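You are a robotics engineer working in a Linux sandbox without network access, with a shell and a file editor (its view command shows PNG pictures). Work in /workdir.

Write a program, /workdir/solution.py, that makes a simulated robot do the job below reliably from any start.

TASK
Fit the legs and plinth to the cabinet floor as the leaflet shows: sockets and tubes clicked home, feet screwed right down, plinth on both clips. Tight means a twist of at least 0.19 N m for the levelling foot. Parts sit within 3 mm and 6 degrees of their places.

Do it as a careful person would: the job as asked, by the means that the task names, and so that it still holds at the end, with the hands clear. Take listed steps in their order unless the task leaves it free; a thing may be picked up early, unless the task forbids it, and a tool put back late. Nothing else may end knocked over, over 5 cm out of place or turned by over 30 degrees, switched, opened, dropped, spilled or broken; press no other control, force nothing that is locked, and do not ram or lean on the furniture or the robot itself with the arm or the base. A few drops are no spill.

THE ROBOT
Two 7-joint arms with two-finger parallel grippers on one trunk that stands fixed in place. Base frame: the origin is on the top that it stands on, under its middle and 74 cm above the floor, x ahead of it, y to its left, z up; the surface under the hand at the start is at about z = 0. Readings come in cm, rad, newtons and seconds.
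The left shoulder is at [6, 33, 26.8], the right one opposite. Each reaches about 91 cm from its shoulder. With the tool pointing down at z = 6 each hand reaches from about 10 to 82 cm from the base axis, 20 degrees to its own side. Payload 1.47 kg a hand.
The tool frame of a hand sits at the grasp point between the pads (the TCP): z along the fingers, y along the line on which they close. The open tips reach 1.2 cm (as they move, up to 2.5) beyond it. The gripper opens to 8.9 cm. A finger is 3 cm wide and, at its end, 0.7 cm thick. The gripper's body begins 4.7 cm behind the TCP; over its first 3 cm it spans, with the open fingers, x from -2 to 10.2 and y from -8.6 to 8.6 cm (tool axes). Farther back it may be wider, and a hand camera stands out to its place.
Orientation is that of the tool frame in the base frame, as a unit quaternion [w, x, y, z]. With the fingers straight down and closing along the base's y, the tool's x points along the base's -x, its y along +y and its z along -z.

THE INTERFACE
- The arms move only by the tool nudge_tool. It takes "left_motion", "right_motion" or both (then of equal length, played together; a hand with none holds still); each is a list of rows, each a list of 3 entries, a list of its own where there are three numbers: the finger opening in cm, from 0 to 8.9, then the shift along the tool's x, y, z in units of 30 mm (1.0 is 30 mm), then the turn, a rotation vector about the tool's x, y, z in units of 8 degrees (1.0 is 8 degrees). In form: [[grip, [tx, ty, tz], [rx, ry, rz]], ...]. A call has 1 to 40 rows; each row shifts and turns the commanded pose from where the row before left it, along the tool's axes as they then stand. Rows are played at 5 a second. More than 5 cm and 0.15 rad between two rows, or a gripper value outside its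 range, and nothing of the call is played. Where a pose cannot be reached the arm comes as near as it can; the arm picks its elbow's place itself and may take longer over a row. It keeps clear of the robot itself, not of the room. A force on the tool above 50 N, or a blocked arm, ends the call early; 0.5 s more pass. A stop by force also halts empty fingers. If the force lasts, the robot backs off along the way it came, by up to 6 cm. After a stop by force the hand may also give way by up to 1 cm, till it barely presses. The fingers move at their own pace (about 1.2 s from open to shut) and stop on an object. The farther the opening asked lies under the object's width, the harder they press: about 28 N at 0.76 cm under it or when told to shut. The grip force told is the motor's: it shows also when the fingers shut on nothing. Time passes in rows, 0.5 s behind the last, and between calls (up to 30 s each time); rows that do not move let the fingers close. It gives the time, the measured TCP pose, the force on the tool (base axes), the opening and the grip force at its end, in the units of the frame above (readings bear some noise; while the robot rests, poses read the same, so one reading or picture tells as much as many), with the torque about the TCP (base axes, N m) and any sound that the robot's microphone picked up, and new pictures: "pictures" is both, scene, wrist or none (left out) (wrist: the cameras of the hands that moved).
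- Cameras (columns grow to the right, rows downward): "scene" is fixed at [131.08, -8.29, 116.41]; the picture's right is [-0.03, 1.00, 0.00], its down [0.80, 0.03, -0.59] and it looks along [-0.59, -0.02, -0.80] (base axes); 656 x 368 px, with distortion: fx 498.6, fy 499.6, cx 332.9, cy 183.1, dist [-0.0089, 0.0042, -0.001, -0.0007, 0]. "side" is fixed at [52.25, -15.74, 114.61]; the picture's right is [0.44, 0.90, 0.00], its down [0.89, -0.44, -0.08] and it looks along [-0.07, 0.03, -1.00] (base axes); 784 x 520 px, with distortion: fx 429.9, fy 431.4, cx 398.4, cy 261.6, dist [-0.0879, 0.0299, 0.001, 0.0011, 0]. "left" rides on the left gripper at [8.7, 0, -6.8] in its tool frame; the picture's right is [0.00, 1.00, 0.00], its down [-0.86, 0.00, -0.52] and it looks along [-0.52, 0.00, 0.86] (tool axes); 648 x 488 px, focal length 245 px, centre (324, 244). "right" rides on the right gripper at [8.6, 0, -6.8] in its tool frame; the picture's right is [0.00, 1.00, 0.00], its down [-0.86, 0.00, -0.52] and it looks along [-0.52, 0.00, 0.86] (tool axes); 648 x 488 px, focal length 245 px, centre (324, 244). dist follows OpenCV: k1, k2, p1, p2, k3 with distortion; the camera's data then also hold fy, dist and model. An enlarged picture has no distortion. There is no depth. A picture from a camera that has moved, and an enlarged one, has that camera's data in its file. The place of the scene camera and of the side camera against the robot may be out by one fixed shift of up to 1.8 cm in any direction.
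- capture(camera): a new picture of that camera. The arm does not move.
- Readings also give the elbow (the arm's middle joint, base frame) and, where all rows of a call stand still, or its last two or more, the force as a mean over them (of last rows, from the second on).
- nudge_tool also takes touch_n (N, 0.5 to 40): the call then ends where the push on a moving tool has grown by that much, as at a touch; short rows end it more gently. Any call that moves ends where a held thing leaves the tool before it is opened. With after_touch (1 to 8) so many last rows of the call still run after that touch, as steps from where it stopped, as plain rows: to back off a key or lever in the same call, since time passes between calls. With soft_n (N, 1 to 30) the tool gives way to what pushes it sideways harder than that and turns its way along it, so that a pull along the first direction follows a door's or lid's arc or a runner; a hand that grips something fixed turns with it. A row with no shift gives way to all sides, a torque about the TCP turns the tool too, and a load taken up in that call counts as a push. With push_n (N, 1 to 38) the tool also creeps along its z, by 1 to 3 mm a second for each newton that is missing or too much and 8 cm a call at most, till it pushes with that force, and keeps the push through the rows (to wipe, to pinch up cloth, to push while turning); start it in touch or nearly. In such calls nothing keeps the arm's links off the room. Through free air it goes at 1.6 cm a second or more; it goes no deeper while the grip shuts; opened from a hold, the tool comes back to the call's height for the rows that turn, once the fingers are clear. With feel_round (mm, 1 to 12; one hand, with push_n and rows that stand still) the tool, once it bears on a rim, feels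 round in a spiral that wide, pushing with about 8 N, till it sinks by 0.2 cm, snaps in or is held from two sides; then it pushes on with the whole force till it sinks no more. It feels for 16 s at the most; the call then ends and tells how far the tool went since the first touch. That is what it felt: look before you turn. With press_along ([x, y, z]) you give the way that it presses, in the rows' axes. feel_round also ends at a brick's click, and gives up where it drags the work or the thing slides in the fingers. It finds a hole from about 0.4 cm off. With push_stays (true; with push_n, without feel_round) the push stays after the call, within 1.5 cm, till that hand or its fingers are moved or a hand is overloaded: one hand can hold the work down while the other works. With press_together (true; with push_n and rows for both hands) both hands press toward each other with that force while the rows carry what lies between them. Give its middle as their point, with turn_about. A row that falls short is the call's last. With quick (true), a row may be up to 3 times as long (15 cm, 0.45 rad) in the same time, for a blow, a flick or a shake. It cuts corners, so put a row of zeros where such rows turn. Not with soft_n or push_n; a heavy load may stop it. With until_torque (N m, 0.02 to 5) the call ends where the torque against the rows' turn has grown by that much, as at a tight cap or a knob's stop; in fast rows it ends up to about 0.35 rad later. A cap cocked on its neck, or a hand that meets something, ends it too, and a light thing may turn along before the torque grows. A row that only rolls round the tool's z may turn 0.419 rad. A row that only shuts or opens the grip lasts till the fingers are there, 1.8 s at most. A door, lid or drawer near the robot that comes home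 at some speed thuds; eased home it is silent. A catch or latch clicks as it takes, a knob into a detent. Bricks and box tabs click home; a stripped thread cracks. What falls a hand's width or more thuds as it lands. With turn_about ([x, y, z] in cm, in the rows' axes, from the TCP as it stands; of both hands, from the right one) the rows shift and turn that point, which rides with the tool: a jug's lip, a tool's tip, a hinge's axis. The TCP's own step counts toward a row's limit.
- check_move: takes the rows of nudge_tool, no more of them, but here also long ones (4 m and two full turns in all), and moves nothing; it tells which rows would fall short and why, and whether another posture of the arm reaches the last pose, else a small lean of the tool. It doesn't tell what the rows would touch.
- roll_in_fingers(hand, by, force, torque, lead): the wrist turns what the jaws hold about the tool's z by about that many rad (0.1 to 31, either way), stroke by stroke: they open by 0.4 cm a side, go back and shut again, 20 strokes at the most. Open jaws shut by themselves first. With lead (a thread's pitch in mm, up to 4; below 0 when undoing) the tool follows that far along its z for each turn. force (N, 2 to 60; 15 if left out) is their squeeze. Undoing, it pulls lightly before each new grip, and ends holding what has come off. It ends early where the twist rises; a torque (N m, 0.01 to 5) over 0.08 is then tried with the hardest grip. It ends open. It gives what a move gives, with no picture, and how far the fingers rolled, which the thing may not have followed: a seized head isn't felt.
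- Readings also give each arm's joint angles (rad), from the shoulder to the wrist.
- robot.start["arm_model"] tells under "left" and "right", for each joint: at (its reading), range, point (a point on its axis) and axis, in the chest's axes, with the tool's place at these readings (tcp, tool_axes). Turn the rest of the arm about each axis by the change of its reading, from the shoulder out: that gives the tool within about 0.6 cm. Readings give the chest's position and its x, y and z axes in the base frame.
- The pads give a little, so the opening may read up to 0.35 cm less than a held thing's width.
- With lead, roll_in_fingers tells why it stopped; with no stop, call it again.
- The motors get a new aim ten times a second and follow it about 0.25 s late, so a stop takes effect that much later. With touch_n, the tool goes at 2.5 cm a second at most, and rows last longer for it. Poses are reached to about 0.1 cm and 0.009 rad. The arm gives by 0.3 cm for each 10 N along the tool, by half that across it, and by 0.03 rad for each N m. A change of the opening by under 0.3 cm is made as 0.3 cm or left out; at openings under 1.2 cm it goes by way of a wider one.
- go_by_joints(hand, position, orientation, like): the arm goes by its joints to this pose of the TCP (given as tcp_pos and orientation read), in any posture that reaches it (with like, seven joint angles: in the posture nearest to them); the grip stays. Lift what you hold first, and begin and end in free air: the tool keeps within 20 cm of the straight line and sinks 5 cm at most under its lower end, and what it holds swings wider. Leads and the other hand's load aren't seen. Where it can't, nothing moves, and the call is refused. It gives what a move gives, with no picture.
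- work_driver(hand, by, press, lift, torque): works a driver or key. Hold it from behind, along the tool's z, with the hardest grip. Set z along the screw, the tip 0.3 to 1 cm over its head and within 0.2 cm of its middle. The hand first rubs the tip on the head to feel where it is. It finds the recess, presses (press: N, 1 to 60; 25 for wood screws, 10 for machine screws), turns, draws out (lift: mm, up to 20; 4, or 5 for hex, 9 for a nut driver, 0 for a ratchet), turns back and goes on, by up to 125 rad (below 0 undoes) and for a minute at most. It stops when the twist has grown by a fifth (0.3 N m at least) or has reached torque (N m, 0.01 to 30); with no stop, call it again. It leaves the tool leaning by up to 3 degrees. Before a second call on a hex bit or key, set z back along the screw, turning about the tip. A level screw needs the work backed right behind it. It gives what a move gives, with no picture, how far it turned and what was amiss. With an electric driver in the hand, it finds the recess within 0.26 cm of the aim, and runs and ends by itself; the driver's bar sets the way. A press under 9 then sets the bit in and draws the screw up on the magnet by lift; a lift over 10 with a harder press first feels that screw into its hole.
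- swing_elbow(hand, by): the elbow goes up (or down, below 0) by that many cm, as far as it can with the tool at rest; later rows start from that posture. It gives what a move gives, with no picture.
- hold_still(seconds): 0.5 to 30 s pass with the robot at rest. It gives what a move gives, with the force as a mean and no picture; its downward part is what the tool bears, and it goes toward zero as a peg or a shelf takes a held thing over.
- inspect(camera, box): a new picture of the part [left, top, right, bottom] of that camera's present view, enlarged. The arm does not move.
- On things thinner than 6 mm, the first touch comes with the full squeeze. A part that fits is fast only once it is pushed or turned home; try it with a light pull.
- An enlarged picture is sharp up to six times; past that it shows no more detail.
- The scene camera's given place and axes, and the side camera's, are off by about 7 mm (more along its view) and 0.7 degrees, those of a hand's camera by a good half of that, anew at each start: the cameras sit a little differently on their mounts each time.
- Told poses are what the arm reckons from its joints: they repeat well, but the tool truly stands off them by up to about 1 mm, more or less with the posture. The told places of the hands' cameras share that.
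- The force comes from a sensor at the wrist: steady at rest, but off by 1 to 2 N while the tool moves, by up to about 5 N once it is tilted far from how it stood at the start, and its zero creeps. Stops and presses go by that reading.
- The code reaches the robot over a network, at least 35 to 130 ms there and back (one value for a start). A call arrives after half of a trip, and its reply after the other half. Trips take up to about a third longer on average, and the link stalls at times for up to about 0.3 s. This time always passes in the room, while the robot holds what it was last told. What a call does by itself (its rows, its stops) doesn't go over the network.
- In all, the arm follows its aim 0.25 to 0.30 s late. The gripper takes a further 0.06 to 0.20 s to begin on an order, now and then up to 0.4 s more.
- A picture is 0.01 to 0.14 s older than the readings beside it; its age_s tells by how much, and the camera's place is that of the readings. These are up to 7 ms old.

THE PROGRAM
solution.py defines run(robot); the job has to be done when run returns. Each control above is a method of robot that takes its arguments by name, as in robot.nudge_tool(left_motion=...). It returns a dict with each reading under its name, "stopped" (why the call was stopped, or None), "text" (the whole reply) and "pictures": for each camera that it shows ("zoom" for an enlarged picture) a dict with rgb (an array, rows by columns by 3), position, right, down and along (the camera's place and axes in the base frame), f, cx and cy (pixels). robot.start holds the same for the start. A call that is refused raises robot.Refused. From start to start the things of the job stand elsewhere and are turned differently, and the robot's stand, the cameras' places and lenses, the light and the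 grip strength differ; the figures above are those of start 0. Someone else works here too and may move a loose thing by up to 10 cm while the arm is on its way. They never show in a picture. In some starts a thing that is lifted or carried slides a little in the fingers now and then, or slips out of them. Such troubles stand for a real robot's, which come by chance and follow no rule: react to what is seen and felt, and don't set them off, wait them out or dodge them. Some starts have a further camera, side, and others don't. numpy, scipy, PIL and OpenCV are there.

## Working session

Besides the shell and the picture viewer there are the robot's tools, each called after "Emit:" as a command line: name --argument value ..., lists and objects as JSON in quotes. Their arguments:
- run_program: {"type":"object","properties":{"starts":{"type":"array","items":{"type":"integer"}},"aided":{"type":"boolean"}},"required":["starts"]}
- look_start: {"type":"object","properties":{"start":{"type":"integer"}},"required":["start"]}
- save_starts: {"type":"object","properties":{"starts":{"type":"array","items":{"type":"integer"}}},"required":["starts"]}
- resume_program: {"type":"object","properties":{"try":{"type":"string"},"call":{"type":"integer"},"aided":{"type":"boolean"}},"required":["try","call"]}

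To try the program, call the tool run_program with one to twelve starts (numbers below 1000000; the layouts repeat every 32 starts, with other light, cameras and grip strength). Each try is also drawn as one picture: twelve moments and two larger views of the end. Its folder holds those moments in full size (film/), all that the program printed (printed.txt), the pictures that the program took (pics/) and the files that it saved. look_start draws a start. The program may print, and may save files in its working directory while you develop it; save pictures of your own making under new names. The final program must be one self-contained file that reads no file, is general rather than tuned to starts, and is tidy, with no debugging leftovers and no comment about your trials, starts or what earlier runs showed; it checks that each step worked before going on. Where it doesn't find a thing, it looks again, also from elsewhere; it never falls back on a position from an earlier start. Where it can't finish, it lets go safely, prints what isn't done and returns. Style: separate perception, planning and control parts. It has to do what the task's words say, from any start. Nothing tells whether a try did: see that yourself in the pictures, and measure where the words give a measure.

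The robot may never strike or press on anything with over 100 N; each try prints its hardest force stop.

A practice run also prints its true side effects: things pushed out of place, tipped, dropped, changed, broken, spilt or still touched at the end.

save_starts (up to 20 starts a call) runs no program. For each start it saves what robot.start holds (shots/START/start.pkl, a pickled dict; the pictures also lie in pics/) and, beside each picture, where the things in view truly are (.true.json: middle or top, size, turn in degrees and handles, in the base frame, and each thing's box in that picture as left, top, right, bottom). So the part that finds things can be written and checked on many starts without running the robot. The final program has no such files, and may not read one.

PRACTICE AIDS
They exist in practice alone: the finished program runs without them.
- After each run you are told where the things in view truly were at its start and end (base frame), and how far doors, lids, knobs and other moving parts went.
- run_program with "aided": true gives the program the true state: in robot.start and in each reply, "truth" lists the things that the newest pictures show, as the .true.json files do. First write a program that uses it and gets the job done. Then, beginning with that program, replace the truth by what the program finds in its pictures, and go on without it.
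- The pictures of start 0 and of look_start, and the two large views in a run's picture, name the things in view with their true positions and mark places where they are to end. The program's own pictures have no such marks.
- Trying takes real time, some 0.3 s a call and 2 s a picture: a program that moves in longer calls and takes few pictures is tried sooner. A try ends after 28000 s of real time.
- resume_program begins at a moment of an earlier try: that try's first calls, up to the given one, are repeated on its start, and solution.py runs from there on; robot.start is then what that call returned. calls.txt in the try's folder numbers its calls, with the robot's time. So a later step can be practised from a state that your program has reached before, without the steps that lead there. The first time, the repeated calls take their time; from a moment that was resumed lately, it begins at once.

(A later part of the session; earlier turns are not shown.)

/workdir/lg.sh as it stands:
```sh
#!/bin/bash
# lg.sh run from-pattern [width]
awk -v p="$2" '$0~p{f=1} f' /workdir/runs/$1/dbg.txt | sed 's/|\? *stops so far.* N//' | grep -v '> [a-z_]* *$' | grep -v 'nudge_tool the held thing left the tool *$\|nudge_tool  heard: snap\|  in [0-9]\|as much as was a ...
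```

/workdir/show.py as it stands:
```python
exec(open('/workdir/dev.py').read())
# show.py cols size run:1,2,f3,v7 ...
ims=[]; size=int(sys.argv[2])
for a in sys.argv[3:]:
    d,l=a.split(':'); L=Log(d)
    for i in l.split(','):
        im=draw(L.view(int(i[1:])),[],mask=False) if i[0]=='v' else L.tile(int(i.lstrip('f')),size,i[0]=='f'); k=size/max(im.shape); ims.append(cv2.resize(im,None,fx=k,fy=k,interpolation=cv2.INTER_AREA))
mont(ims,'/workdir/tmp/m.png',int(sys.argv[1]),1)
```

View /workdir/tmp/m.png

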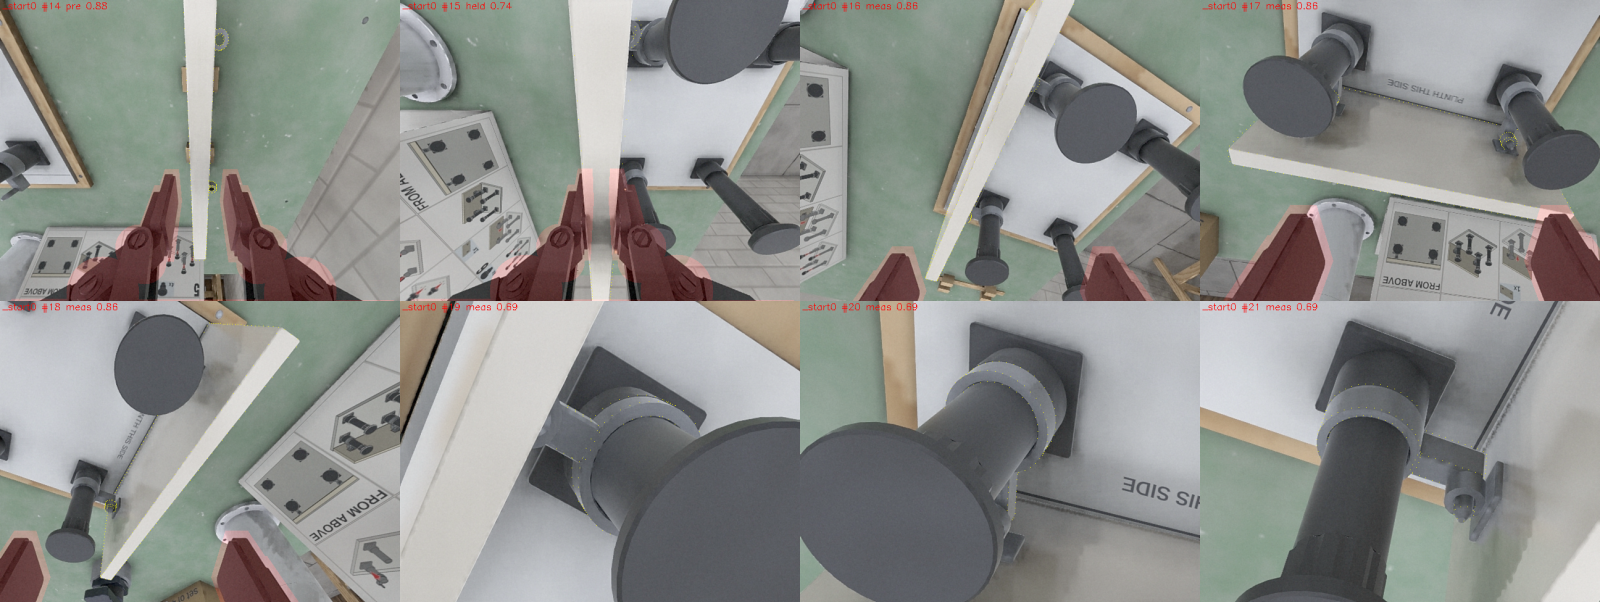

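Emit:
run_program --starts '[3,7,8,9,10,12,15,17,18,19]'

```text
start 3: the program ran to its end; ended at 973 s after 546 calls; force stops 0; side effects: none; picture: runs/024_start3/film.png
truly, at the start (base frame, cm): plinth clip middle [34.1, 21.7, 1.9], turned 40.0 degrees; plinth clip middle [24.1, 31.3, 1.9], turned 67.0 degrees; plinth board middle [69.3, -33.2, 7.5], turned 45.0 degrees; leg socket middle [27.1, 14.4, 2.1], turned 141.0 degrees; leg tube middle [64.0, -10.4, 5.2], turned 127.0 degrees; levelling foot middle [55.5, -21.3, 2.5], turned 135.0 degrees; leg socket middle [16.0, 26.5, 2.1], turned 55.0 degrees; leg tube middle [68.4, -19.2, 1.5], turned 62.0 degrees; levelling foot middle [31.5, -21.5, 2.5], turned -170.0 degrees; leg socket middle [20.1, 10.7, 2.1], turned 66.0 degrees; leg tube middle [59.0, -15.1, 5.2], turned 135.0 degrees; levelling foot middle [39.1, -35.1, 2.5], turned -121.0 degrees; leg socket middle [3.1, 12.7, 2.1], turned -116.0 degrees; leg tube middle [51.8, -26.9, 1.5], turned 119.0 degrees; levelling foot middle [72.2, -43.6, 2.5], turned -154.0 degrees; cabinet floor panel middle [40.4, -4.1, 0.9], turned 135.0 degrees
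truly, at the end (base frame, cm): plinth clip middle [42.2, -16.4, 6.9], turned 134.0 degrees; plinth clip middle [28.2, -2.2, 6.9], turned 134.0 degrees; plinth board middle [32.6, -12.0, 8.9], turned 135.0 degrees; leg socket middle [53.9, -4.9, 3.0], turned 45.0 degrees; leg tube middle [39.8, 9.3, 7.6], turned 131.0 degrees; levelling foot middle [39.8, 9.3, 13.9], turned 146.0 degrees; leg socket middle [39.8, 9.3, 3.0], turned 134.0 degrees; leg tube middle [43.2, -15.4, 7.6], turned 15.0 degrees; levelling foot middle [29.1, -1.2, 13.9], turned -164.0 degrees; leg socket middle [43.2, -15.4, 3.0], turned 45.0 degrees; leg tube middle [29.1, -1.2, 7.6], turned 161.0 degrees; levelling foot middle [43.2, -15.4, 13.9], turned -114.0 degrees; leg socket middle [29.1, -1.2, 3.0], turned -135.0 degrees; leg tube middle [53.9, -4.9, 7.6], turned 94.0 degrees; levelling foot middle [53.9, -4.9, 13.9], turned -143.0 degrees; cabinet leaflet middle [30.4, -51.0, 13.3], turned 143.0 degrees

start 7: the program ran to its end; ended at 702 s after 406 calls; force stops 0; side effects: none; picture: runs/024_start7/film.png
truly, at the start (base frame, cm): plinth clip middle [38.2, 24.0, 1.9], turned -165.0 degrees; plinth clip middle [17.0, 36.4, 1.9], turned -147.0 degrees; plinth board middle [76.3, -33.2, 7.5], turned 45.0 degrees; leg socket middle [34.8, 16.6, 2.1], turned 136.0 degrees; leg tube middle [71.6, -7.0, 1.5], turned 54.0 degrees; levelling foot middle [61.0, -20.1, 2.5], turned -83.0 degrees; leg socket middle [25.9, 24.1, 2.1], turned 110.0 degrees; leg tube middle [73.8, -13.0, 1.5], turned -106.0 degrees; levelling foot middle [68.4, -29.5, 2.5], turned 142.0 degrees; leg socket middle [24.2, 3.5, 2.1], turned -74.0 degrees; leg tube middle [65.8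, -14.9, 5.2], turned 131.0 degrees; levelling foot middle [46.2, -32.5, 2.5], turned -84.0 degrees; leg socket middle [11.0, 4.8, 2.1], turned 122.0 degrees; leg tube middle [74.9, -23.2, 1.5], turned 176.0 degrees; levelling foot middle [59.2, -39.8, 2.5], turned 60.0 degrees; cabinet floor panel middle [47.5, -4.1, 0.9], turned 135.0 degrees
truly, at the end (base frame, cm): plinth clip middle [49.3, -16.5, 6.9], turned 136.0 degrees; plinth clip middle [17.0, 36.4, 1.9], turned -147.0 degrees; plinth board middle [76.3, -33.2, 7.5], turned 45.0 degrees; leg socket middle [60.8, -4.8, 3.0], turned 135.0 degrees; leg tube middle [46.7, 9.3, 7.6], turned -75.0 degrees; levelling foot middle [61.0, -20.1, 2.5], turned -83.0 degrees; leg socket middle [46.7, 9.3, 3.0], turned 45.0 degrees; leg tube middle [50.2, -15.4, 7.6], turned -164.0 degrees; levelling foot middle [68.4, -29.5, 2.5], turned 142.0 degrees; leg socket middle [50.2, -15.4, 3.0], turned -135.0 degrees; leg tube middle [36.1, -1.3, 7.6], turned 155.0 degrees; levelling foot middle [46.2, -32.5, 2.5], turned -84.0 degrees; leg socket middle [36.1, -1.3, 3.0], turned 135.0 degrees; leg tube middle [60.8, -4.8, 7.6], turned -57.0 degrees; levelling foot middle [59.2, -39.8, 2.5], turned 60.0 degrees; cabinet leaflet middle [40.0, -51.9, 13.3], turned 138.0 degrees
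Trying again: no clip can be taken where it lies.
Trying again: no clip can be taken where it lies.
Trying again: no clip can be taken where it lies.
Trying again: no clip can be taken where it lies.
Trying again: no clip can be taken where it lies.
Trying again: no clip can be taken where it lies.
Trying again: no clip can be taken where it lies.
Giving up: no clip can be taken where it lies.
Not done: clip 1, foot 1, foot 2, foot 3, foot 4, plinth 1

start 8: the program ran to its end; ended at 1194 s after 639 calls; force stops 0; side effects: none; picture: runs/024_start8/film.png
truly, at the start (base frame, cm): plinth clip middle [41.8, 21.3, 1.9], turned 48.0 degrees; plinth clip middle [19.8, 25.2, 1.9], turned 100.0 degrees; plinth board middle [76.3, -33.2, 7.5], turned 45.0 degrees; leg socket middle [32.4, 14.4, 2.1], turned 157.0 degrees; leg tube middle [69.8, -8.4, 1.5], turned 54.0 degrees; levelling foot middle [63.8, -22.1, 2.5], turned 113.0 degrees; leg socket middle [27.6, 20.4, 2.1], turned 132.0 degrees; leg tube middle [85.5, -17.5, 1.5], turned 135.0 degrees; levelling foot middle [65.0, -33.5, 2.5], turned -153.0 degrees; leg socket middle [24.1, 5.3, 2.1], turned 27.0 degrees; leg tube middle [69.7, -14.0, 5.2], turned 139.0 degrees; levelling foot middle [78.3, -14.9, 2.5], turned 45.0 degrees; leg socket middle [18.4, 13.2, 2.1], turned -169.0 degrees; leg tube middle [71.7, -19.9, 5.2], turned 144.0 degrees; levelling foot middle [52.6, -30.9, 2.5], turned -131.0 degrees; cabinet leaflet middle [36.9, -40.9, 13.3], turned 140.0 degrees
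truly, at the end (base frame, cm): plinth clip middle [49.3, -16.4, 6.9], turned 135.0 degrees; plinth clip middle [35.2, -2.2, 6.9], turned 135.0 degrees; plinth board middle [39.6, -11.9, 8.9], turned 135.0 degrees; leg socket middle [61.0, -4.9, 3.0], turned 135.0 degrees; leg tube middle [50.3, -15.4, 7.6], turned 81.0 degrees; levelling foot middle [61.0, -4.9, 13.9], turned 125.0 degrees; leg socket middle [46.9, 9.3, 3.0], turned 135.0 degrees; leg tube middle [61.0, -4.9, 7.6], turned 78.0 degrees; levelling foot middle [50.3, -15.4, 13.9], turned -125.0 degrees; leg socket middle [36.2, -1.2, 3.0], turned -45.0 degrees; leg tube middle [36.2, -1.2, 7.6], turned 138.0 degrees; levelling foot middle [46.9, 9.3, 13.9], turned 87.0 degrees; leg socket middle [50.3, -15.4, 3.0], turned 135.0 degrees; leg tube middle [46.9, 9.3, 7.6], turned 144.0 degrees; levelling foot middle [36.2, -1.2, 13.9], turned -118.0 degrees; cabinet leaflet middle [36.9, -40.9, 13.3], turned 140.0 degrees
Trying again: a socket is not where it was.
Trying again: the fingers met something on their way to the tube.

start 9: the program ran to its end; ended at 1154 s after 596 calls; force stops 0; side effects: none; picture: runs/024_start9/film.png
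truly, at the start (base frame, cm): plinth clip middle [39.4, 21.0, 1.9], turned -166.0 degrees; plinth clip middle [36.3, 33.6, 1.9], turned -172.0 degrees; plinth board middle [76.3, -33.2, 7.5], turned 45.0 degrees; leg socket middle [28.8, 16.3, 2.1], turned -76.0 degrees; leg tube middle [75.8, -9.5, 1.5], turned 43.0 degrees; levelling foot middle [61.3, -20.7, 2.5], turned -173.0 degrees; leg socket middle [26.0, 27.5, 2.1], turned 113.0 degrees; leg tube middle [83.0, -15.8, 1.5], turned 45.0 degrees; levelling foot middle [57.0, -40.8, 2.5], turned -100.0 degrees; leg socket middle [21.6, -8.3, 2.1], turned -78.0 degrees; leg tube middle [69.5, -13.8, 1.5], turned -31.0 degrees; levelling foot middle [42.8, -32.0, 2.5], turned 147.0 degrees; leg socket middle [16.6, 21.7, 2.1], turned -64.0 degrees; leg tube middle [75.2, -21.7, 5.2], turned 151.0 degrees; levelling foot middle [69.4, -26.7, 2.5], turned 172.0 degrees; cabinet floor panel middle [47.5, -4.1, 0.9], turned 135.0 degrees
truly, at the end (base frame, cm): plinth clip middle [49.3, -16.4, 6.9], turned 134.0 degrees; plinth clip middle [35.2, -2.3, 6.9], turned 133.0 degrees; plinth board middle [39.6, -11.9, 8.9], turned 135.0 degrees; leg socket middle [61.0, -4.9, 3.0], turned -135.0 degrees; leg tube middle [50.3, -15.5, 7.6], turned -99.0 degrees; levelling foot middle [46.9, 9.3, 13.9], turned -172.0 degrees; leg socket middle [36.2, -1.3, 3.0], turned 136.0 degrees; leg tube middle [61.0, -4.9, 7.6], turned -78.0 degrees; levelling foot middle [50.3, -15.5, 13.9], turned -87.0 degrees; leg socket middle [50.3, -15.5, 3.0], turned -135.0 degrees; leg tube middle [46.9, 9.3, 7.6], turned -25.0 degrees; levelling foot middle [36.2, -1.3, 13.9], turned 163.0 degrees; leg socket middle [46.9, 9.3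, 3.0], turned -135.0 degrees; leg tube middle [36.2, -1.3, 7.6], turned 152.0 degrees; levelling foot middle [61.0, -4.9, 13.9], turned 176.0 degrees; cabinet leaflet middle [38.2, -51.8, 13.3], turned 135.0 degrees
Trying again: the tube has left the fingers.
Trying again: the clip cannot be brought to its place as it is held.

start 10: the program ran to its end; ended at 1081 s after 573 calls; force stops 0; side effects: none; picture: runs/024_start10/film.png
truly, at the start (base frame, cm): plinth clip middle [35.6, 27.6, 1.9], turned -118.0 degrees; plinth clip middle [25.7, 31.2, 1.9], turned 72.0 degrees; plinth board middle [76.3, -33.2, 7.5], turned 45.0 degrees; leg socket middle [36.2, 12.7, 2.2], turned -99.0 degrees; leg tube middle [74.4, -12.7, 1.5], turned 4.0 degrees; levelling foot middle [86.7, -38.9, 2.5], turned 179.0 degrees; leg socket middle [22.2, 23.9, 2.1], turned 141.0 degrees; leg tube middle [82.6, -17.4, 1.5], turned -17.0 degrees; levelling foot middle [56.6, -25.1, 2.5], turned -162.0 degrees; leg socket middle [18.8, 4.3, 2.1], turned -95.0 degrees; leg tube middle [65.6, -16.5, 5.2], turned 135.0 degrees; levelling foot middle [39.3, -23.6, 2.5], turned 176.0 degrees; leg socket middle [8.5, 12.5, 2.1], turned 137.0 degrees; leg tube middle [68.5, -23.3, 1.5], turned -136.0 degrees; levelling foot middle [51.5, -33.2, 2.5], turned 122.0 degrees; cabinet floor panel middle [47.5, -4.1, 0.9], turned 135.0 degrees
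truly, at the end (base frame, cm): plinth clip middle [49.3, -16.4, 6.9], turned 135.0 degrees; plinth clip middle [35.3, -2.2, 6.9], turned 134.0 degrees; plinth board middle [39.6, -12.0, 8.9], turned 135.0 degrees; leg socket middle [61.0, -4.9, 3.0], turned -135.0 degrees; leg tube middle [46.9, 9.3, 7.6], turned 32.0 degrees; levelling foot middle [50.3, -15.4, 13.9], turned -98.0 degrees; leg socket middle [46.9, 9.3, 3.0], turned 135.0 degrees; leg tube middle [50.3, -15.4, 7.6], turned -1.0 degrees; levelling foot middle [46.9, 9.3, 13.9], turned -151.0 degrees; leg socket middle [50.3, -15.4, 3.0], turned -135.0 degrees; leg tube middle [36.2, -1.2, 7.6], turned 135.0 degrees; levelling foot middle [36.2, -1.2, 13.9], turned -171.0 degrees; leg socket middle [36.2, -1.2, 3.0], turned -135.0 degrees; leg tube middle [61.0, -4.9, 7.6], turned -36.0 degrees; levelling foot middle [61.0, -4.9, 13.9], turned 129.0 degrees; cabinet leaflet middle [38.5, -47.1, 13.3], turned 130.0 degrees
Trying again: the clip has left the fingers.

start 12: the program did not end by itself; ended at 75 s after 57 calls; force stops 0; side effects: none; picture: runs/024_start12/film.png
truly, at the start (base frame, cm): plinth clip middle [30.3, 14.1, 1.9], turned 71.0 degrees; plinth clip middle [12.4, 24.0, 1.9], turned -79.0 degrees; plinth board middle [69.3, -40.3, 7.5], turned 45.0 degrees; leg socket middle [24.0, 8.7, 2.1], turned 142.0 degrees; leg tube middle [62.6, -7.9, 1.5], turned -45.0 degrees; levelling foot middle [55.9, -30.9, 2.5], turned -29.0 degrees; leg socket middle [17.5, 12.6, 2.1], turned 136.0 degrees; leg tube middle [71.1, -18.5, 1.5], turned 64.0 degrees; levelling foot middle [46.5, -41.1, 2.5], turned -29.0 degrees; leg socket middle [10.0, -2.2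, 2.1], turned -40.0 degrees; leg tube middle [58.3, -19.7, 5.2], turned -53.0 degrees; levelling foot middle [35.2, -31.3, 2.5], turned -140.0 degrees; leg socket middle [4.2, 9.1, 2.1], turned 139.0 degrees; leg tube middle [64.3, -24.0, 1.5], turned 52.0 degrees; levelling foot middle [62.8, -36.7, 2.5], turned 124.0 degrees; cabinet floor panel middle [40.4, -11.2, 0.9], turned 135.0 degrees
truly, at the end (base frame, cm): plinth clip middle [30.3, 14.1, 1.9], turned 71.0 degrees; plinth clip middle [12.4, 24.0, 1.9], turned -79.0 degrees; plinth board middle [69.3, -40.3, 7.5], turned 45.0 degrees; leg socket middle [24.0, 8.7, 2.1], turned 142.0 degrees; leg tube middle [62.6, -7.9, 1.5], turned -45.0 degrees; levelling foot middle [55.9, -30.9, 2.5], turned -29.0 degrees; leg socket middle [17.5, 12.6, 2.1], turned 136.0 degrees; leg tube middle [71.1, -18.5, 1.5], turned 64.0 degrees; levelling foot middle [46.5, -41.1, 2.5], turned -29.0 degrees; leg socket middle [10.0, -2.2, 2.1], turned -40.0 degrees; leg tube middle [58.3, -19.7, 5.2], turned -53.0 degrees; levelling foot middle [35.2, -31.3, 2.5], turned -140.0 degrees; leg socket middle [4.2, 9.1, 2.1], turned 139.0 degrees; leg tube middle [64.3, -24.0, 1.5], turned 52.0 degrees; levelling foot middle [62.8, -36.7, 2.5], turned 124.0 degrees; cabinet leaflet middle [37.0, -56.2, 13.3], turned 136.0 degrees

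start 15: the program ran to its end; ended at 1671 s after 959 calls; force stops 0; side effects: unit clip1 on the floor; picture: runs/024_start15/film.png
truly, at the start (base frame, cm): plinth clip middle [37.9, 21.5, 1.9], turned -37.0 degrees; plinth clip middle [24.2, 36.1, 1.9], turned 143.0 degrees; plinth board middle [76.3, -33.2, 7.5], turned 45.0 degrees; leg socket middle [29.1, 13.7, 2.1], turned -4.0 degrees; leg tube middle [71.2, -10.5, 1.5], turned -141.0 degrees; levelling foot middle [46.4, -31.9, 2.5], turned 51.0 degrees; leg socket middle [21.4, 24.8, 2.1], turned -62.0 degrees; leg tube middle [79.9, -18.8, 5.2], turned 121.0 degrees; levelling foot middle [71.6, -28.9, 2.5], turned 138.0 degrees; leg socket middle [19.9, -0.8, 2.1], turned 170.0 degrees; leg tube middle [60.0, -21.3, 1.5], turned -165.0 degrees; levelling foot middle [62.9, -32.2, 2.5], turned 75.0 degrees; leg socket middle [12.0, 14.2, 2.1], turned 47.0 degrees; leg tube middle [70.7, -18.5, 1.5], turned -163.0 degrees; levelling foot middle [54.4, -39.4, 2.5], turned -113.0 degrees; cabinet floor panel middle [47.5, -4.1, 0.9], turned 135.0 degrees
truly, at the end (base frame, cm): plinth clip middle [49.4, -16.4, 6.9], turned 135.0 degrees; plinth clip middle [83.2, 42.1, -72.1], turned 166.0 degrees; plinth board middle [76.3, -33.2, 7.5], turned 45.0 degrees; leg socket middle [60.9, -4.9, 3.0], turned -45.0 degrees; leg tube middle [60.9, -4.9, 7.6], turned -34.0 degrees; levelling foot middle [46.4, -31.9, 2.5], turned 51.0 degrees; leg socket middle [46.8, 9.2, 3.0], turned -45.0 degrees; leg tube middle [36.2, -1.3, 7.6], turned 95.0 degrees; levelling foot middle [71.6, -28.9, 2.5], turned 138.0 degrees; leg socket middle [50.3, -15.5, 3.0], turned 135.0 degrees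; leg tube middle [46.8, 9.2, 7.6], turned -117.0 degrees; levelling foot middle [62.9, -32.2, 2.5], turned 75.0 degrees; leg socket middle [36.2, -1.3, 3.0], turned 45.0 degrees; leg tube middle [50.3, -15.5, 7.6], turned -165.0 degrees; levelling foot middle [54.4, -39.4, 2.5], turned -113.0 degrees; cabinet leaflet middle [37.1, -49.6, 13.3], turned 122.0 degrees
Trying again: a tube is not where it was.
Trying again: the clip has left the fingers.
Trying again: no loose clip was found.
Trying again: no loose clip was found.
Trying again: no loose clip was found.
Trying again: no loose clip was found.
Trying again: no loose clip was found.
Trying again: no loose clip was found.
Giving up: no loose clip was found.
Not done: clip 1, foot 1, foot 2, foot 3, foot 4, plinth 1

start 17: the program ran to its end; ended at 1203 s after 668 calls; force stops 0; side effects: none; picture: runs/024_start17/film.png
truly, at the start (base frame, cm): plinth clip middle [30.2, 15.7, 1.9], turned 52.0 degrees; plinth clip middle [20.7, 26.3, 1.9], turned -19.0 degrees; plinth board middle [69.3, -40.3, 7.5], turned 45.0 degrees; leg socket middle [24.2, 6.3, 2.1], turned -156.0 degrees; leg tube middle [65.2, -17.2, 1.5], turned -158.0 degrees; levelling foot middle [53.4, -31.0, 2.5], turned 44.0 degrees; leg socket middle [14.1, 20.9, 2.1], turned 43.0 degrees; leg tube middle [66.0, -26.7, 1.5], turned -132.0 degrees; levelling foot middle [36.9, -37.7, 2.5], turned -45.0 degrees; leg socket middle [11.6, -7.9, 2.1], turned -122.0 degrees; leg tube middle [57.8, -20.1, 5.2], turned 78.0 degrees; levelling foot middle [45.0, -41.3, 2.5], turned -174.0 degrees; leg socket middle [8.5, 9.7, 2.1], turned 179.0 degrees; leg tube middle [69.9, -31.5, 1.5], turned -129.0 degrees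; levelling foot middle [57.7, -40.6, 2.5], turned -169.0 degrees; cabinet floor panel middle [40.4, -11.2, 0.9], turned 135.0 degrees
truly, at the end (base frame, cm): plinth clip middle [42.2, -23.4, 6.9], turned 134.0 degrees; plinth clip middle [28.2, -9.2, 6.9], turned 134.0 degrees; plinth board middle [32.5, -19.0, 8.9], turned 135.0 degrees; leg socket middle [53.9, -12.0, 3.0], turned 134.0 degrees; leg tube middle [53.9, -12.0, 7.6], turned 6.0 degrees; levelling foot middle [39.8, 2.3, 13.9], turned 51.0 degrees; leg socket middle [39.8, 2.3, 3.0], turned 135.0 degrees; leg tube middle [39.8, 2.3, 7.6], turned -8.0 degrees; levelling foot middle [29.1, -8.3, 13.9], turned -40.0 degrees; leg socket middle [43.2, -22.5, 3.0], turned 135.0 degrees; leg tube middle [29.1, -8.3, 7.6], turned 78.0 degrees; levelling foot middle [53.9, -12.0, 13.9], turned -166.0 degrees; leg socket middle [29.1, -8.3, 3.0], turned -45.0 degrees; leg tube middle [43.2, -22.5, 7.6], turned -47.0 degrees; levelling foot middle [43.2, -22.5, 13.9], turned -166.0 degrees; cabinet leaflet middle [29.0, -56.8, 13.3], turned 150.0 degrees
Trying again: a socket is not where it was.
Trying again: the socket has left the fingers.
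Trying again: the tube has left the fingers.
Trying again: the clip cannot be brought to its place as it is held.

start 18: the program ran to its end; ended at 1168 s after 697 calls; force stops 0; side effects: none; picture: runs/024_start18/film.png
truly, at the start (base frame, cm): plinth clip middle [39.0, 20.4, 1.9], turned -157.0 degrees; plinth clip middle [30.5, 29.8, 1.9], turned 172.0 degrees; plinth board middle [76.3, -33.2, 7.5], turned 45.0 degrees; leg socket middle [25.8, 10.1, 2.1], turned 154.0 degrees; leg tube middle [73.1, -8.1, 1.5], turned 52.0 degrees; levelling foot middle [63.0, -19.9, 2.5], turned 138.0 degrees; leg socket middle [30.1, 17.4, 2.1], turned 121.0 degrees; leg tube middle [79.6, -16.0, 1.5], turned -45.0 degrees; levelling foot middle [65.7, -32.1, 2.5], turned 102.0 degrees; leg socket middle [14.7, -0.2, 2.1], turned 153.0 degrees; leg tube middle [66.7, -14.5, 5.2], turned 141.0 degrees; levelling foot middle [43.0, -27.8, 2.5], turned 132.0 degrees; leg socket middle [17.1, 23.8, 2.1], turned 32.0 degrees; leg tube middle [74.3, -22.1, 5.2], turned 119.0 degrees; levelling foot middle [52.9, -33.3, 2.5], turned -148.0 degrees; cabinet floor panel middle [47.5, -4.1, 0.9], turned 135.0 degrees
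truly, at the end (base frame, cm): plinth clip middle [49.0, -16.2, 7.0], turned 123.0 degrees; plinth clip middle [35.4, -2.4, 6.9], turned 148.0 degrees; plinth board middle [38.8, -11.4, 8.9], turned 135.0 degrees; leg socket middle [50.3, -15.4, 3.0], turned 134.0 degrees; leg tube middle [60.9, -4.9, 7.6], turned 105.0 degrees; levelling foot middle [46.9, 9.3, 13.9], turned 149.0 degrees; leg socket middle [60.9, -4.9, 3.0], turned 45.0 degrees; leg tube middle [50.3, -15.4, 7.6], turned -20.0 degrees; levelling foot middle [50.3, -15.4, 13.9], turned 104.0 degrees; leg socket middle [46.9, 9.3, 3.0], turned 135.0 degrees; leg tube middle [36.2, -1.2, 7.6], turned 171.0 degrees; levelling foot middle [60.9, -4.9, 13.9], turned 139.0 degrees; leg socket middle [36.2, -1.2, 3.0], turned 44.0 degrees; leg tube middle [46.9, 9.3, 7.6], turned 122.0 degrees; levelling foot middle [36.2, -1.2, 13.9], turned -136.0 degrees; cabinet leaflet middle [34.3, -44.9, 13.3], turned 126.0 degrees
Trying again: the plinth is not on both pins.
Trying again: a clip's pin does not point at the plinth's side.
Trying again: a clip's pin does not point at the plinth's side.
Trying again: a clip's pin does not point at the plinth's side.
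Trying again: a clip's pin does not point at the plinth's side.
Trying again: a clip's pin does not point at the plinth's side.
Trying again: a clip's pin does not point at the plinth's side.
Giving up: a clip's pin does not point at the plinth's side.
Not done: plinth 1

start 19: the program ran to its end; ended at 617 s after 404 calls; force stops 0; side effects: none; picture: runs/024_start19/film.png
truly, at the start (base frame, cm): plinth clip middle [31.6, 13.0, 1.9], turned -91.0 degrees; plinth clip middle [12.4, 23.6, 1.9], turned 135.0 degrees; plinth board middle [69.3, -40.3, 7.5], turned 45.0 degrees; leg socket middle [23.1, 8.8, 2.1], turned -69.0 degrees; leg tube middle [64.5, -17.0, 1.5], turned 19.0 degrees; levelling foot middle [58.9, -36.2, 2.5], turned 99.0 degrees; leg socket middle [15.0, 14.9, 2.1], turned -180.0 degrees; leg tube middle [74.8, -23.4, 1.5], turned 58.0 degrees; levelling foot middle [31.7, -32.9, 2.5], turned -109.0 degrees; leg socket middle [15.9, -4.5, 2.1], turned -68.0 degrees; leg tube middle [56.4, -25.5, 1.5], turned -152.0 degrees; levelling foot middle [68.3, -54.2, 2.5], turned 15.0 degrees; leg socket middle [8.3, 9.4, 2.1], turned 87.0 degrees; leg tube middle [64.6, -23.9, 1.5], turned -132.0 degrees; levelling foot middle [49.0, -40.0, 2.5], turned -98.0 degrees; cabinet floor panel middle [40.4, -11.2, 0.9], turned 135.0 degrees
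truly, at the end (base frame, cm): plinth clip middle [15.6, 13.2, 1.6], turned -153.0 degrees; plinth clip middle [12.4, 23.6, 1.9], turned 135.0 degrees; plinth board middle [69.3, -40.3, 7.5], turned 45.0 degrees; leg socket middle [53.9, -12.0, 3.0], turned -135.0 degrees; leg tube middle [29.1, -8.5, 7.6], turned -20.0 degrees; levelling foot middle [58.9, -36.2, 2.5], turned 99.0 degrees; leg socket middle [39.7, 2.1, 3.0], turned 135.0 degrees; leg tube middle [43.3, -22.6, 7.6], turned -76.0 degrees; levelling foot middle [31.7, -32.9, 2.5], turned -109.0 degrees; leg socket middle [43.3, -22.6, 3.0], turned -135.0 degrees; leg tube middle [53.9, -12.0, 7.6], turned -65.0 degrees; levelling foot middle [68.3, -54.2, 2.5], turned 15.0 degrees; leg socket middle [29.1, -8.5, 3.0], turned 135.0 degrees; leg tube middle [39.7, 2.1, 7.6], turned -46.0 degrees; levelling foot middle [49.0, -40.0, 2.5], turned -98.0 degrees; cabinet leaflet middle [27.7, -55.9, 13.3], turned 129.0 degrees
Trying again: the clip has left the fingers.
Trying again: no clip can be taken where it lies.
Trying again: no clip can be taken where it lies.
Trying again: no clip can be taken where it lies.
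Trying again: no clip can be taken where it lies.
Trying again: no clip can be taken where it lies.
Trying again: no clip can be taken where it lies.
Giving up: no clip can be taken where it lies.
Not done: clip 1, clip 2, foot 1, foot 2, foot 3, foot 4, plinth 1
```

```bash
cd /workdir; ls runs/024_start12; cat runs/024_start12/dbg.txt runs/024_start12/printed.txt | tail; grep -h "leant" runs/024*/dbg.txt | head; for s in 9 10 15 17 19; do echo == $s; ./lg.sh 024_start$s CHECKPOINT 140 | grep -B5 'left the fingers\|as it is held' | grep -v 'steady\|CHECK\|^--\|seat\|meas'; done
```

```text
calls.txt
dbg.txt
film
film.png
pics
printed.txt
solution.py
17 t24 cal 8 [-0.087  0.258 -0.077] [-0.09  0.1   0.11] 0.0133
33 t44 cal 11 [-0.137  0.263 -0.049] [-0.07  0.16  0.14] 0.0197
48 t63 cal 8 [-0.17   0.002 -0.249] [ 0.21 -0.57  0.22] 0.0107
57 t75 cal 10 [-0.139 -0.01  -0.242] [ 0.2  -0.61  0.2 ] 0.0124
== 9
208 t351 press 30 1 -0.9 -1.06
211 t353 take tube [75.9 -9.5 1.5] right ((0, 6, 0.6), '1.00 1.50') [30. 60.]
214 t360 pre #24 0.83 [0.08 -0.05 0.] [-0. 0. -0.3] 
218 t367 Trying again: the tube has left the fingers.
318 t585 enter 12.68 True
319 t588 > nudge_tool it sank and bears again, or is held from two sides the right tool went since the first touch: [0.1, 0.08, -0.58]
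323 t592 held #38 0.79 [0.31 0.05 -0.6] [-0.1 -18.8 1.4] 
323 t592 mate #39 0.68 [0.04 0.09 -0.] [0. 0. 0.] 
323 t592 Trying again: the clip cannot be brought to its place as it is held.
== 10
271 t456 press 30 1 -0.93 -1.07
274 t459 take clip [35.5 27.7 1.7] right ((0, 1.3, 0.55), '1.00 0.22') [0. 0.]
278 t466 pre #34 0.82 [0.11 -0.1 -0.] [0. 0. -0.1] 
282 t474 Trying again: the clip has left the fingers.
== 15
343 t572 take clip [24.3 36. 1.7] left ((0, 1.3, 0.55), '1.00 0.27') [15. 15.]
347 t580 pre #43 0.84 [0.05 0.02 0.] [0. 0. 0.3] 
352 t589 > go_by_joints the held thing left the tool 
352 t589 > DEV [0.73 0.08 0. 2.06 0.27 1.12 1.04] [0.086 -0.276 0.007 2.602 0.147 1.019 0.529]
352 t589 Trying again: the clip has left the fingers.
== 17
119 t168 take socket [8.4 9.7 2.] left ((0, 3.5, 0.9), '1.00 1.50') [15. 15.]
123 t176 pre #9 0.69 [0.13 -0.03 0.] [0. 0. 1.] 
128 t186 > go_by_joints the held thing left the tool 
128 t186 Trying again: the socket has left the fingers.
295 t495 pre #32 0.79 [0.07 -0.09 0.] [0. 0. 0.] 
301 t505 held #33 0.78 [0. 0. 0.] [0. 0. 0.] 
305 t513 take tube [64.4 -26.6 1.5] right ((0, 4.4, 0.6), '1.00 0.33') [30. 60.]
309 t521 pre #34 0.83 [-0.13 0.11 0.] [-0. 0. 0.1] 
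313 t528 Trying again: the tube has left the fingers.
382 t646 take clip [20.6 26.3 1.7] left ((0, 1.3, 0.55), '0.29 0.37') [30. 30.]
386 t654 pre #45 0.76 [0.06 0.02 0.] [0. 0. 0.] 
393 t666 held #46 0.77 [0.15 -0.36 -0.05] [10.8 1.6 19.3] 
393 t666 mate #47 0.81 [-0.08 0.12 0.05] [0. 0. 0.] 
393 t666 Trying again: the clip cannot be brought to its place as it is held.
== 19
272 t433 take clip [31.5 13. 1.7] right ((0, 1.3, 0.55), '1.00 0.22') [0. 0.]
276 t440 pre #36 0.83 [0.07 -0. 0.] [0. 0. 0.4] 
281 t448 > go_by_joints the held thing left the tool heard: thud
281 t448 Trying again: the clip has left the fingers.
```

```bash
cd /workdir && tail -3 runs/024_start12/calls.txt; for a in "9 215,218" "10 279,282" "15 348,352" "17 124,128" "17 310,313" "19 277,281"; do set -- $a; sed -n $2p runs/024_start$1/calls.txt | tr '\n' ';'; echo; done; for s in 3 7 8 9 10 15 17 18 19; do echo == $s; ./lg.sh 024_start$s CHECKPOINT 140 | grep -B3 'held #' | grep 'take\|held #' | grep -B1 'held #.*\[.*[1-9].*\] \[' | grep -v '^--' | awk '/take/{t=$4" "$10$11" "$14" "$15} /held/{$1="";$2="";$3=""; print t,$0}'; done; ./lg.sh 024_start18 'take plinth' | head -16
```

```text
55 72.8 s capture
56 74.8 s go_by_joints
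57 75.0 s capture
215 361.1 s nudge_tool;216 363.9 s nudge_tool;217 365.8 s nudge_tool;218 367.4 s nudge_tool;
279 468.2 s nudge_tool;280 470.8 s nudge_tool;281 472.5 s nudge_tool;282 474.1 s nudge_tool;
348 581.1 s nudge_tool;349 583.9 s nudge_tool;350 585.5 s nudge_tool;351 587.3 s nudge_tool;352 588.8 s go_by_joints;
124 177.8 s nudge_tool;125 180.5 s nudge_tool;126 182.1 s nudge_tool;127 183.9 s nudge_tool;128 185.6 s go_by_joints;
310 522.0 s nudge_tool;311 524.8 s nudge_tool;312 526.3 s nudge_tool;313 528.1 s nudge_tool;
277 440.7 s nudge_tool;278 443.3 s nudge_tool;279 444.7 s nudge_tool;280 446.2 s nudge_tool;281 447.8 s go_by_joints;
== 3
== 7
    #17 0.75 [0. 0. 0.] [0. 0. 0.]
    #21 0.99 [0.18 -0. -0.13] [0. 0.4 -0.]
tube 7.3,-0.2), [36. 60.]    #25 0.82 [0.08 -0.04 -0.22] [-0. 1.2 -0.]
== 8
tube 1.6,-0.2), [36. 31.]    #32 0.83 [0.59 -0.03 0.42] [0. 8.9 -0.]
== 9
    #36 0.59 [0. 0. 0.] [0. 0. 0.]
    #38 0.79 [0.31 0.05 -0.6] [-0.1 -18.8 1.4]
    #40 0.80 [0.01 -0.13 -0.04] [-0.3 -0.1 2.4]
== 10
socket 3.1,1.3), [0. 0.]    #1 0.70 [-0.05 0.08 -0.15] [-0.1 -3.4 -0.7]
socket 3.5,0.9), [15. 15.]    #13 0.88 [-0.07 -0.01 0.2] [0. -0.8 0.]
tube 4.4,-0.2), [60. 30.]    #27 0.98 [0.25 0.04 -0.13] [0. -1.7 -0.]
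tube 4.4,-0.2), [60. 30.]    #36 0.60 [0. 0. 0.] [0. 0. 0.]
tube 4.4,-0.2), [60. 30.]    #38 0.72 [0.08 0.01 -0.27] [0. -9.5 0.2]
== 15
socket 3.5,0.9), [15. 15.]    #9 0.88 [-0.18 -0.03 0.1] [0.1 -1.1 1.5]
tube 6,1.4), [15. 15.]    #17 0.79 [0.21 -0.07 0.3] [-0. -3.4 0.]
== 17
socket 3.1,1.3), [0. 0.]    #2 0.66 [-0.43 0.13 0.51] [-0. -2.5 -1.]
socket 3.7,0.5), [56. 45.]    #17 0.84 [-0.2 0.02 0.23] [-0.6 -0.8 -0.5]
clip 1.3,0.55), [30. 30.]    #46 0.77 [0.15 -0.36 -0.05] [10.8 1.6 19.3]
clip 1.3,0.55), [0. 0.]    #50 0.77 [-0.07 -0.02 0.15] [0. -1.3 0.7]
== 18
clip 1.3,0.55), [15. 15.]    #39 0.72 [-0.03 -0.01 0.17] [-0.2 -1.8 -0.9]
plinth 12.4,1.8), [8. 8.]    #75 0.74 [1.11 -0.02 -0.14] [0. -0.8 -0.]
plinth 12.4,1.8), [8. 8.]    #76 0.90 [-0.26 -0.01 0.03] [0. 0.1 0.]
== 19
socket 3.5,0.9), [8. 8.]    #9 0.76 [0.43 0.06 0.76] [-0. -0.3 0.2]
tube 6,0.6), [30. 60.]    #27 0.88 [-0.15 -0. 1.37] [-0. 5.1 0.]
527 t945 take plinth [76.3 -33.1 7.5] right ((0, 12.4, 1.8), '1.00 1.50') [8. 8.]
530 t953 pre #74 0.87 [0.13 -0.09 0.] [0. 0. -0.] 
538 t965 found steady 0.63 free 0.74 moved 1.23
538 t965 held #75 0.74 [1.11 -0.02 -0.14] [0. -0.8 -0.] 
540 t966 found steady 0.78 free 0.90 moved 0.27
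540 t966 held #76 0.90 [-0.26 -0.01 0.03] [0. 0.1 0.] 
544 t972 enter 3.28 True
545 t978 > nudge_tool it sank and bears again, or is held from two sides the right tool went since the first touch: [0.02, -0.1, -1.29]
560 t990 meas #77 0.61 [0.96 0.09 0.] [0. 0. 0.2] 
560 t990 meas #80 0.53 [-0.16 -0.14 -0.] [0. 0. 12.9] 
560 t990 meas #83 0.53 [0.3 0.19 0.] [0. 0. -12.7] 
560 t990 pin-eye [[0.73, -0.43, 3.2], [-0.75, 0.59, 3.2]]
560 t990 Trying again: the plinth is not on both pins.
570 t1005 world 1 missing [] views 118
576 t1014 meas #86 0.60 [-0.11 0.11 0.] [0. 0. -0.7] 
582 t1021 meas #89 0.61 [0. -0.01 -0.] [0. 0. -0.] 
```

```bash
cd /workdir && python3 show.py 3 540 024_start18:f74,f75,f76 024_start9:38 024_start17:46 024_start19:v70
```

```text
(no output)
```

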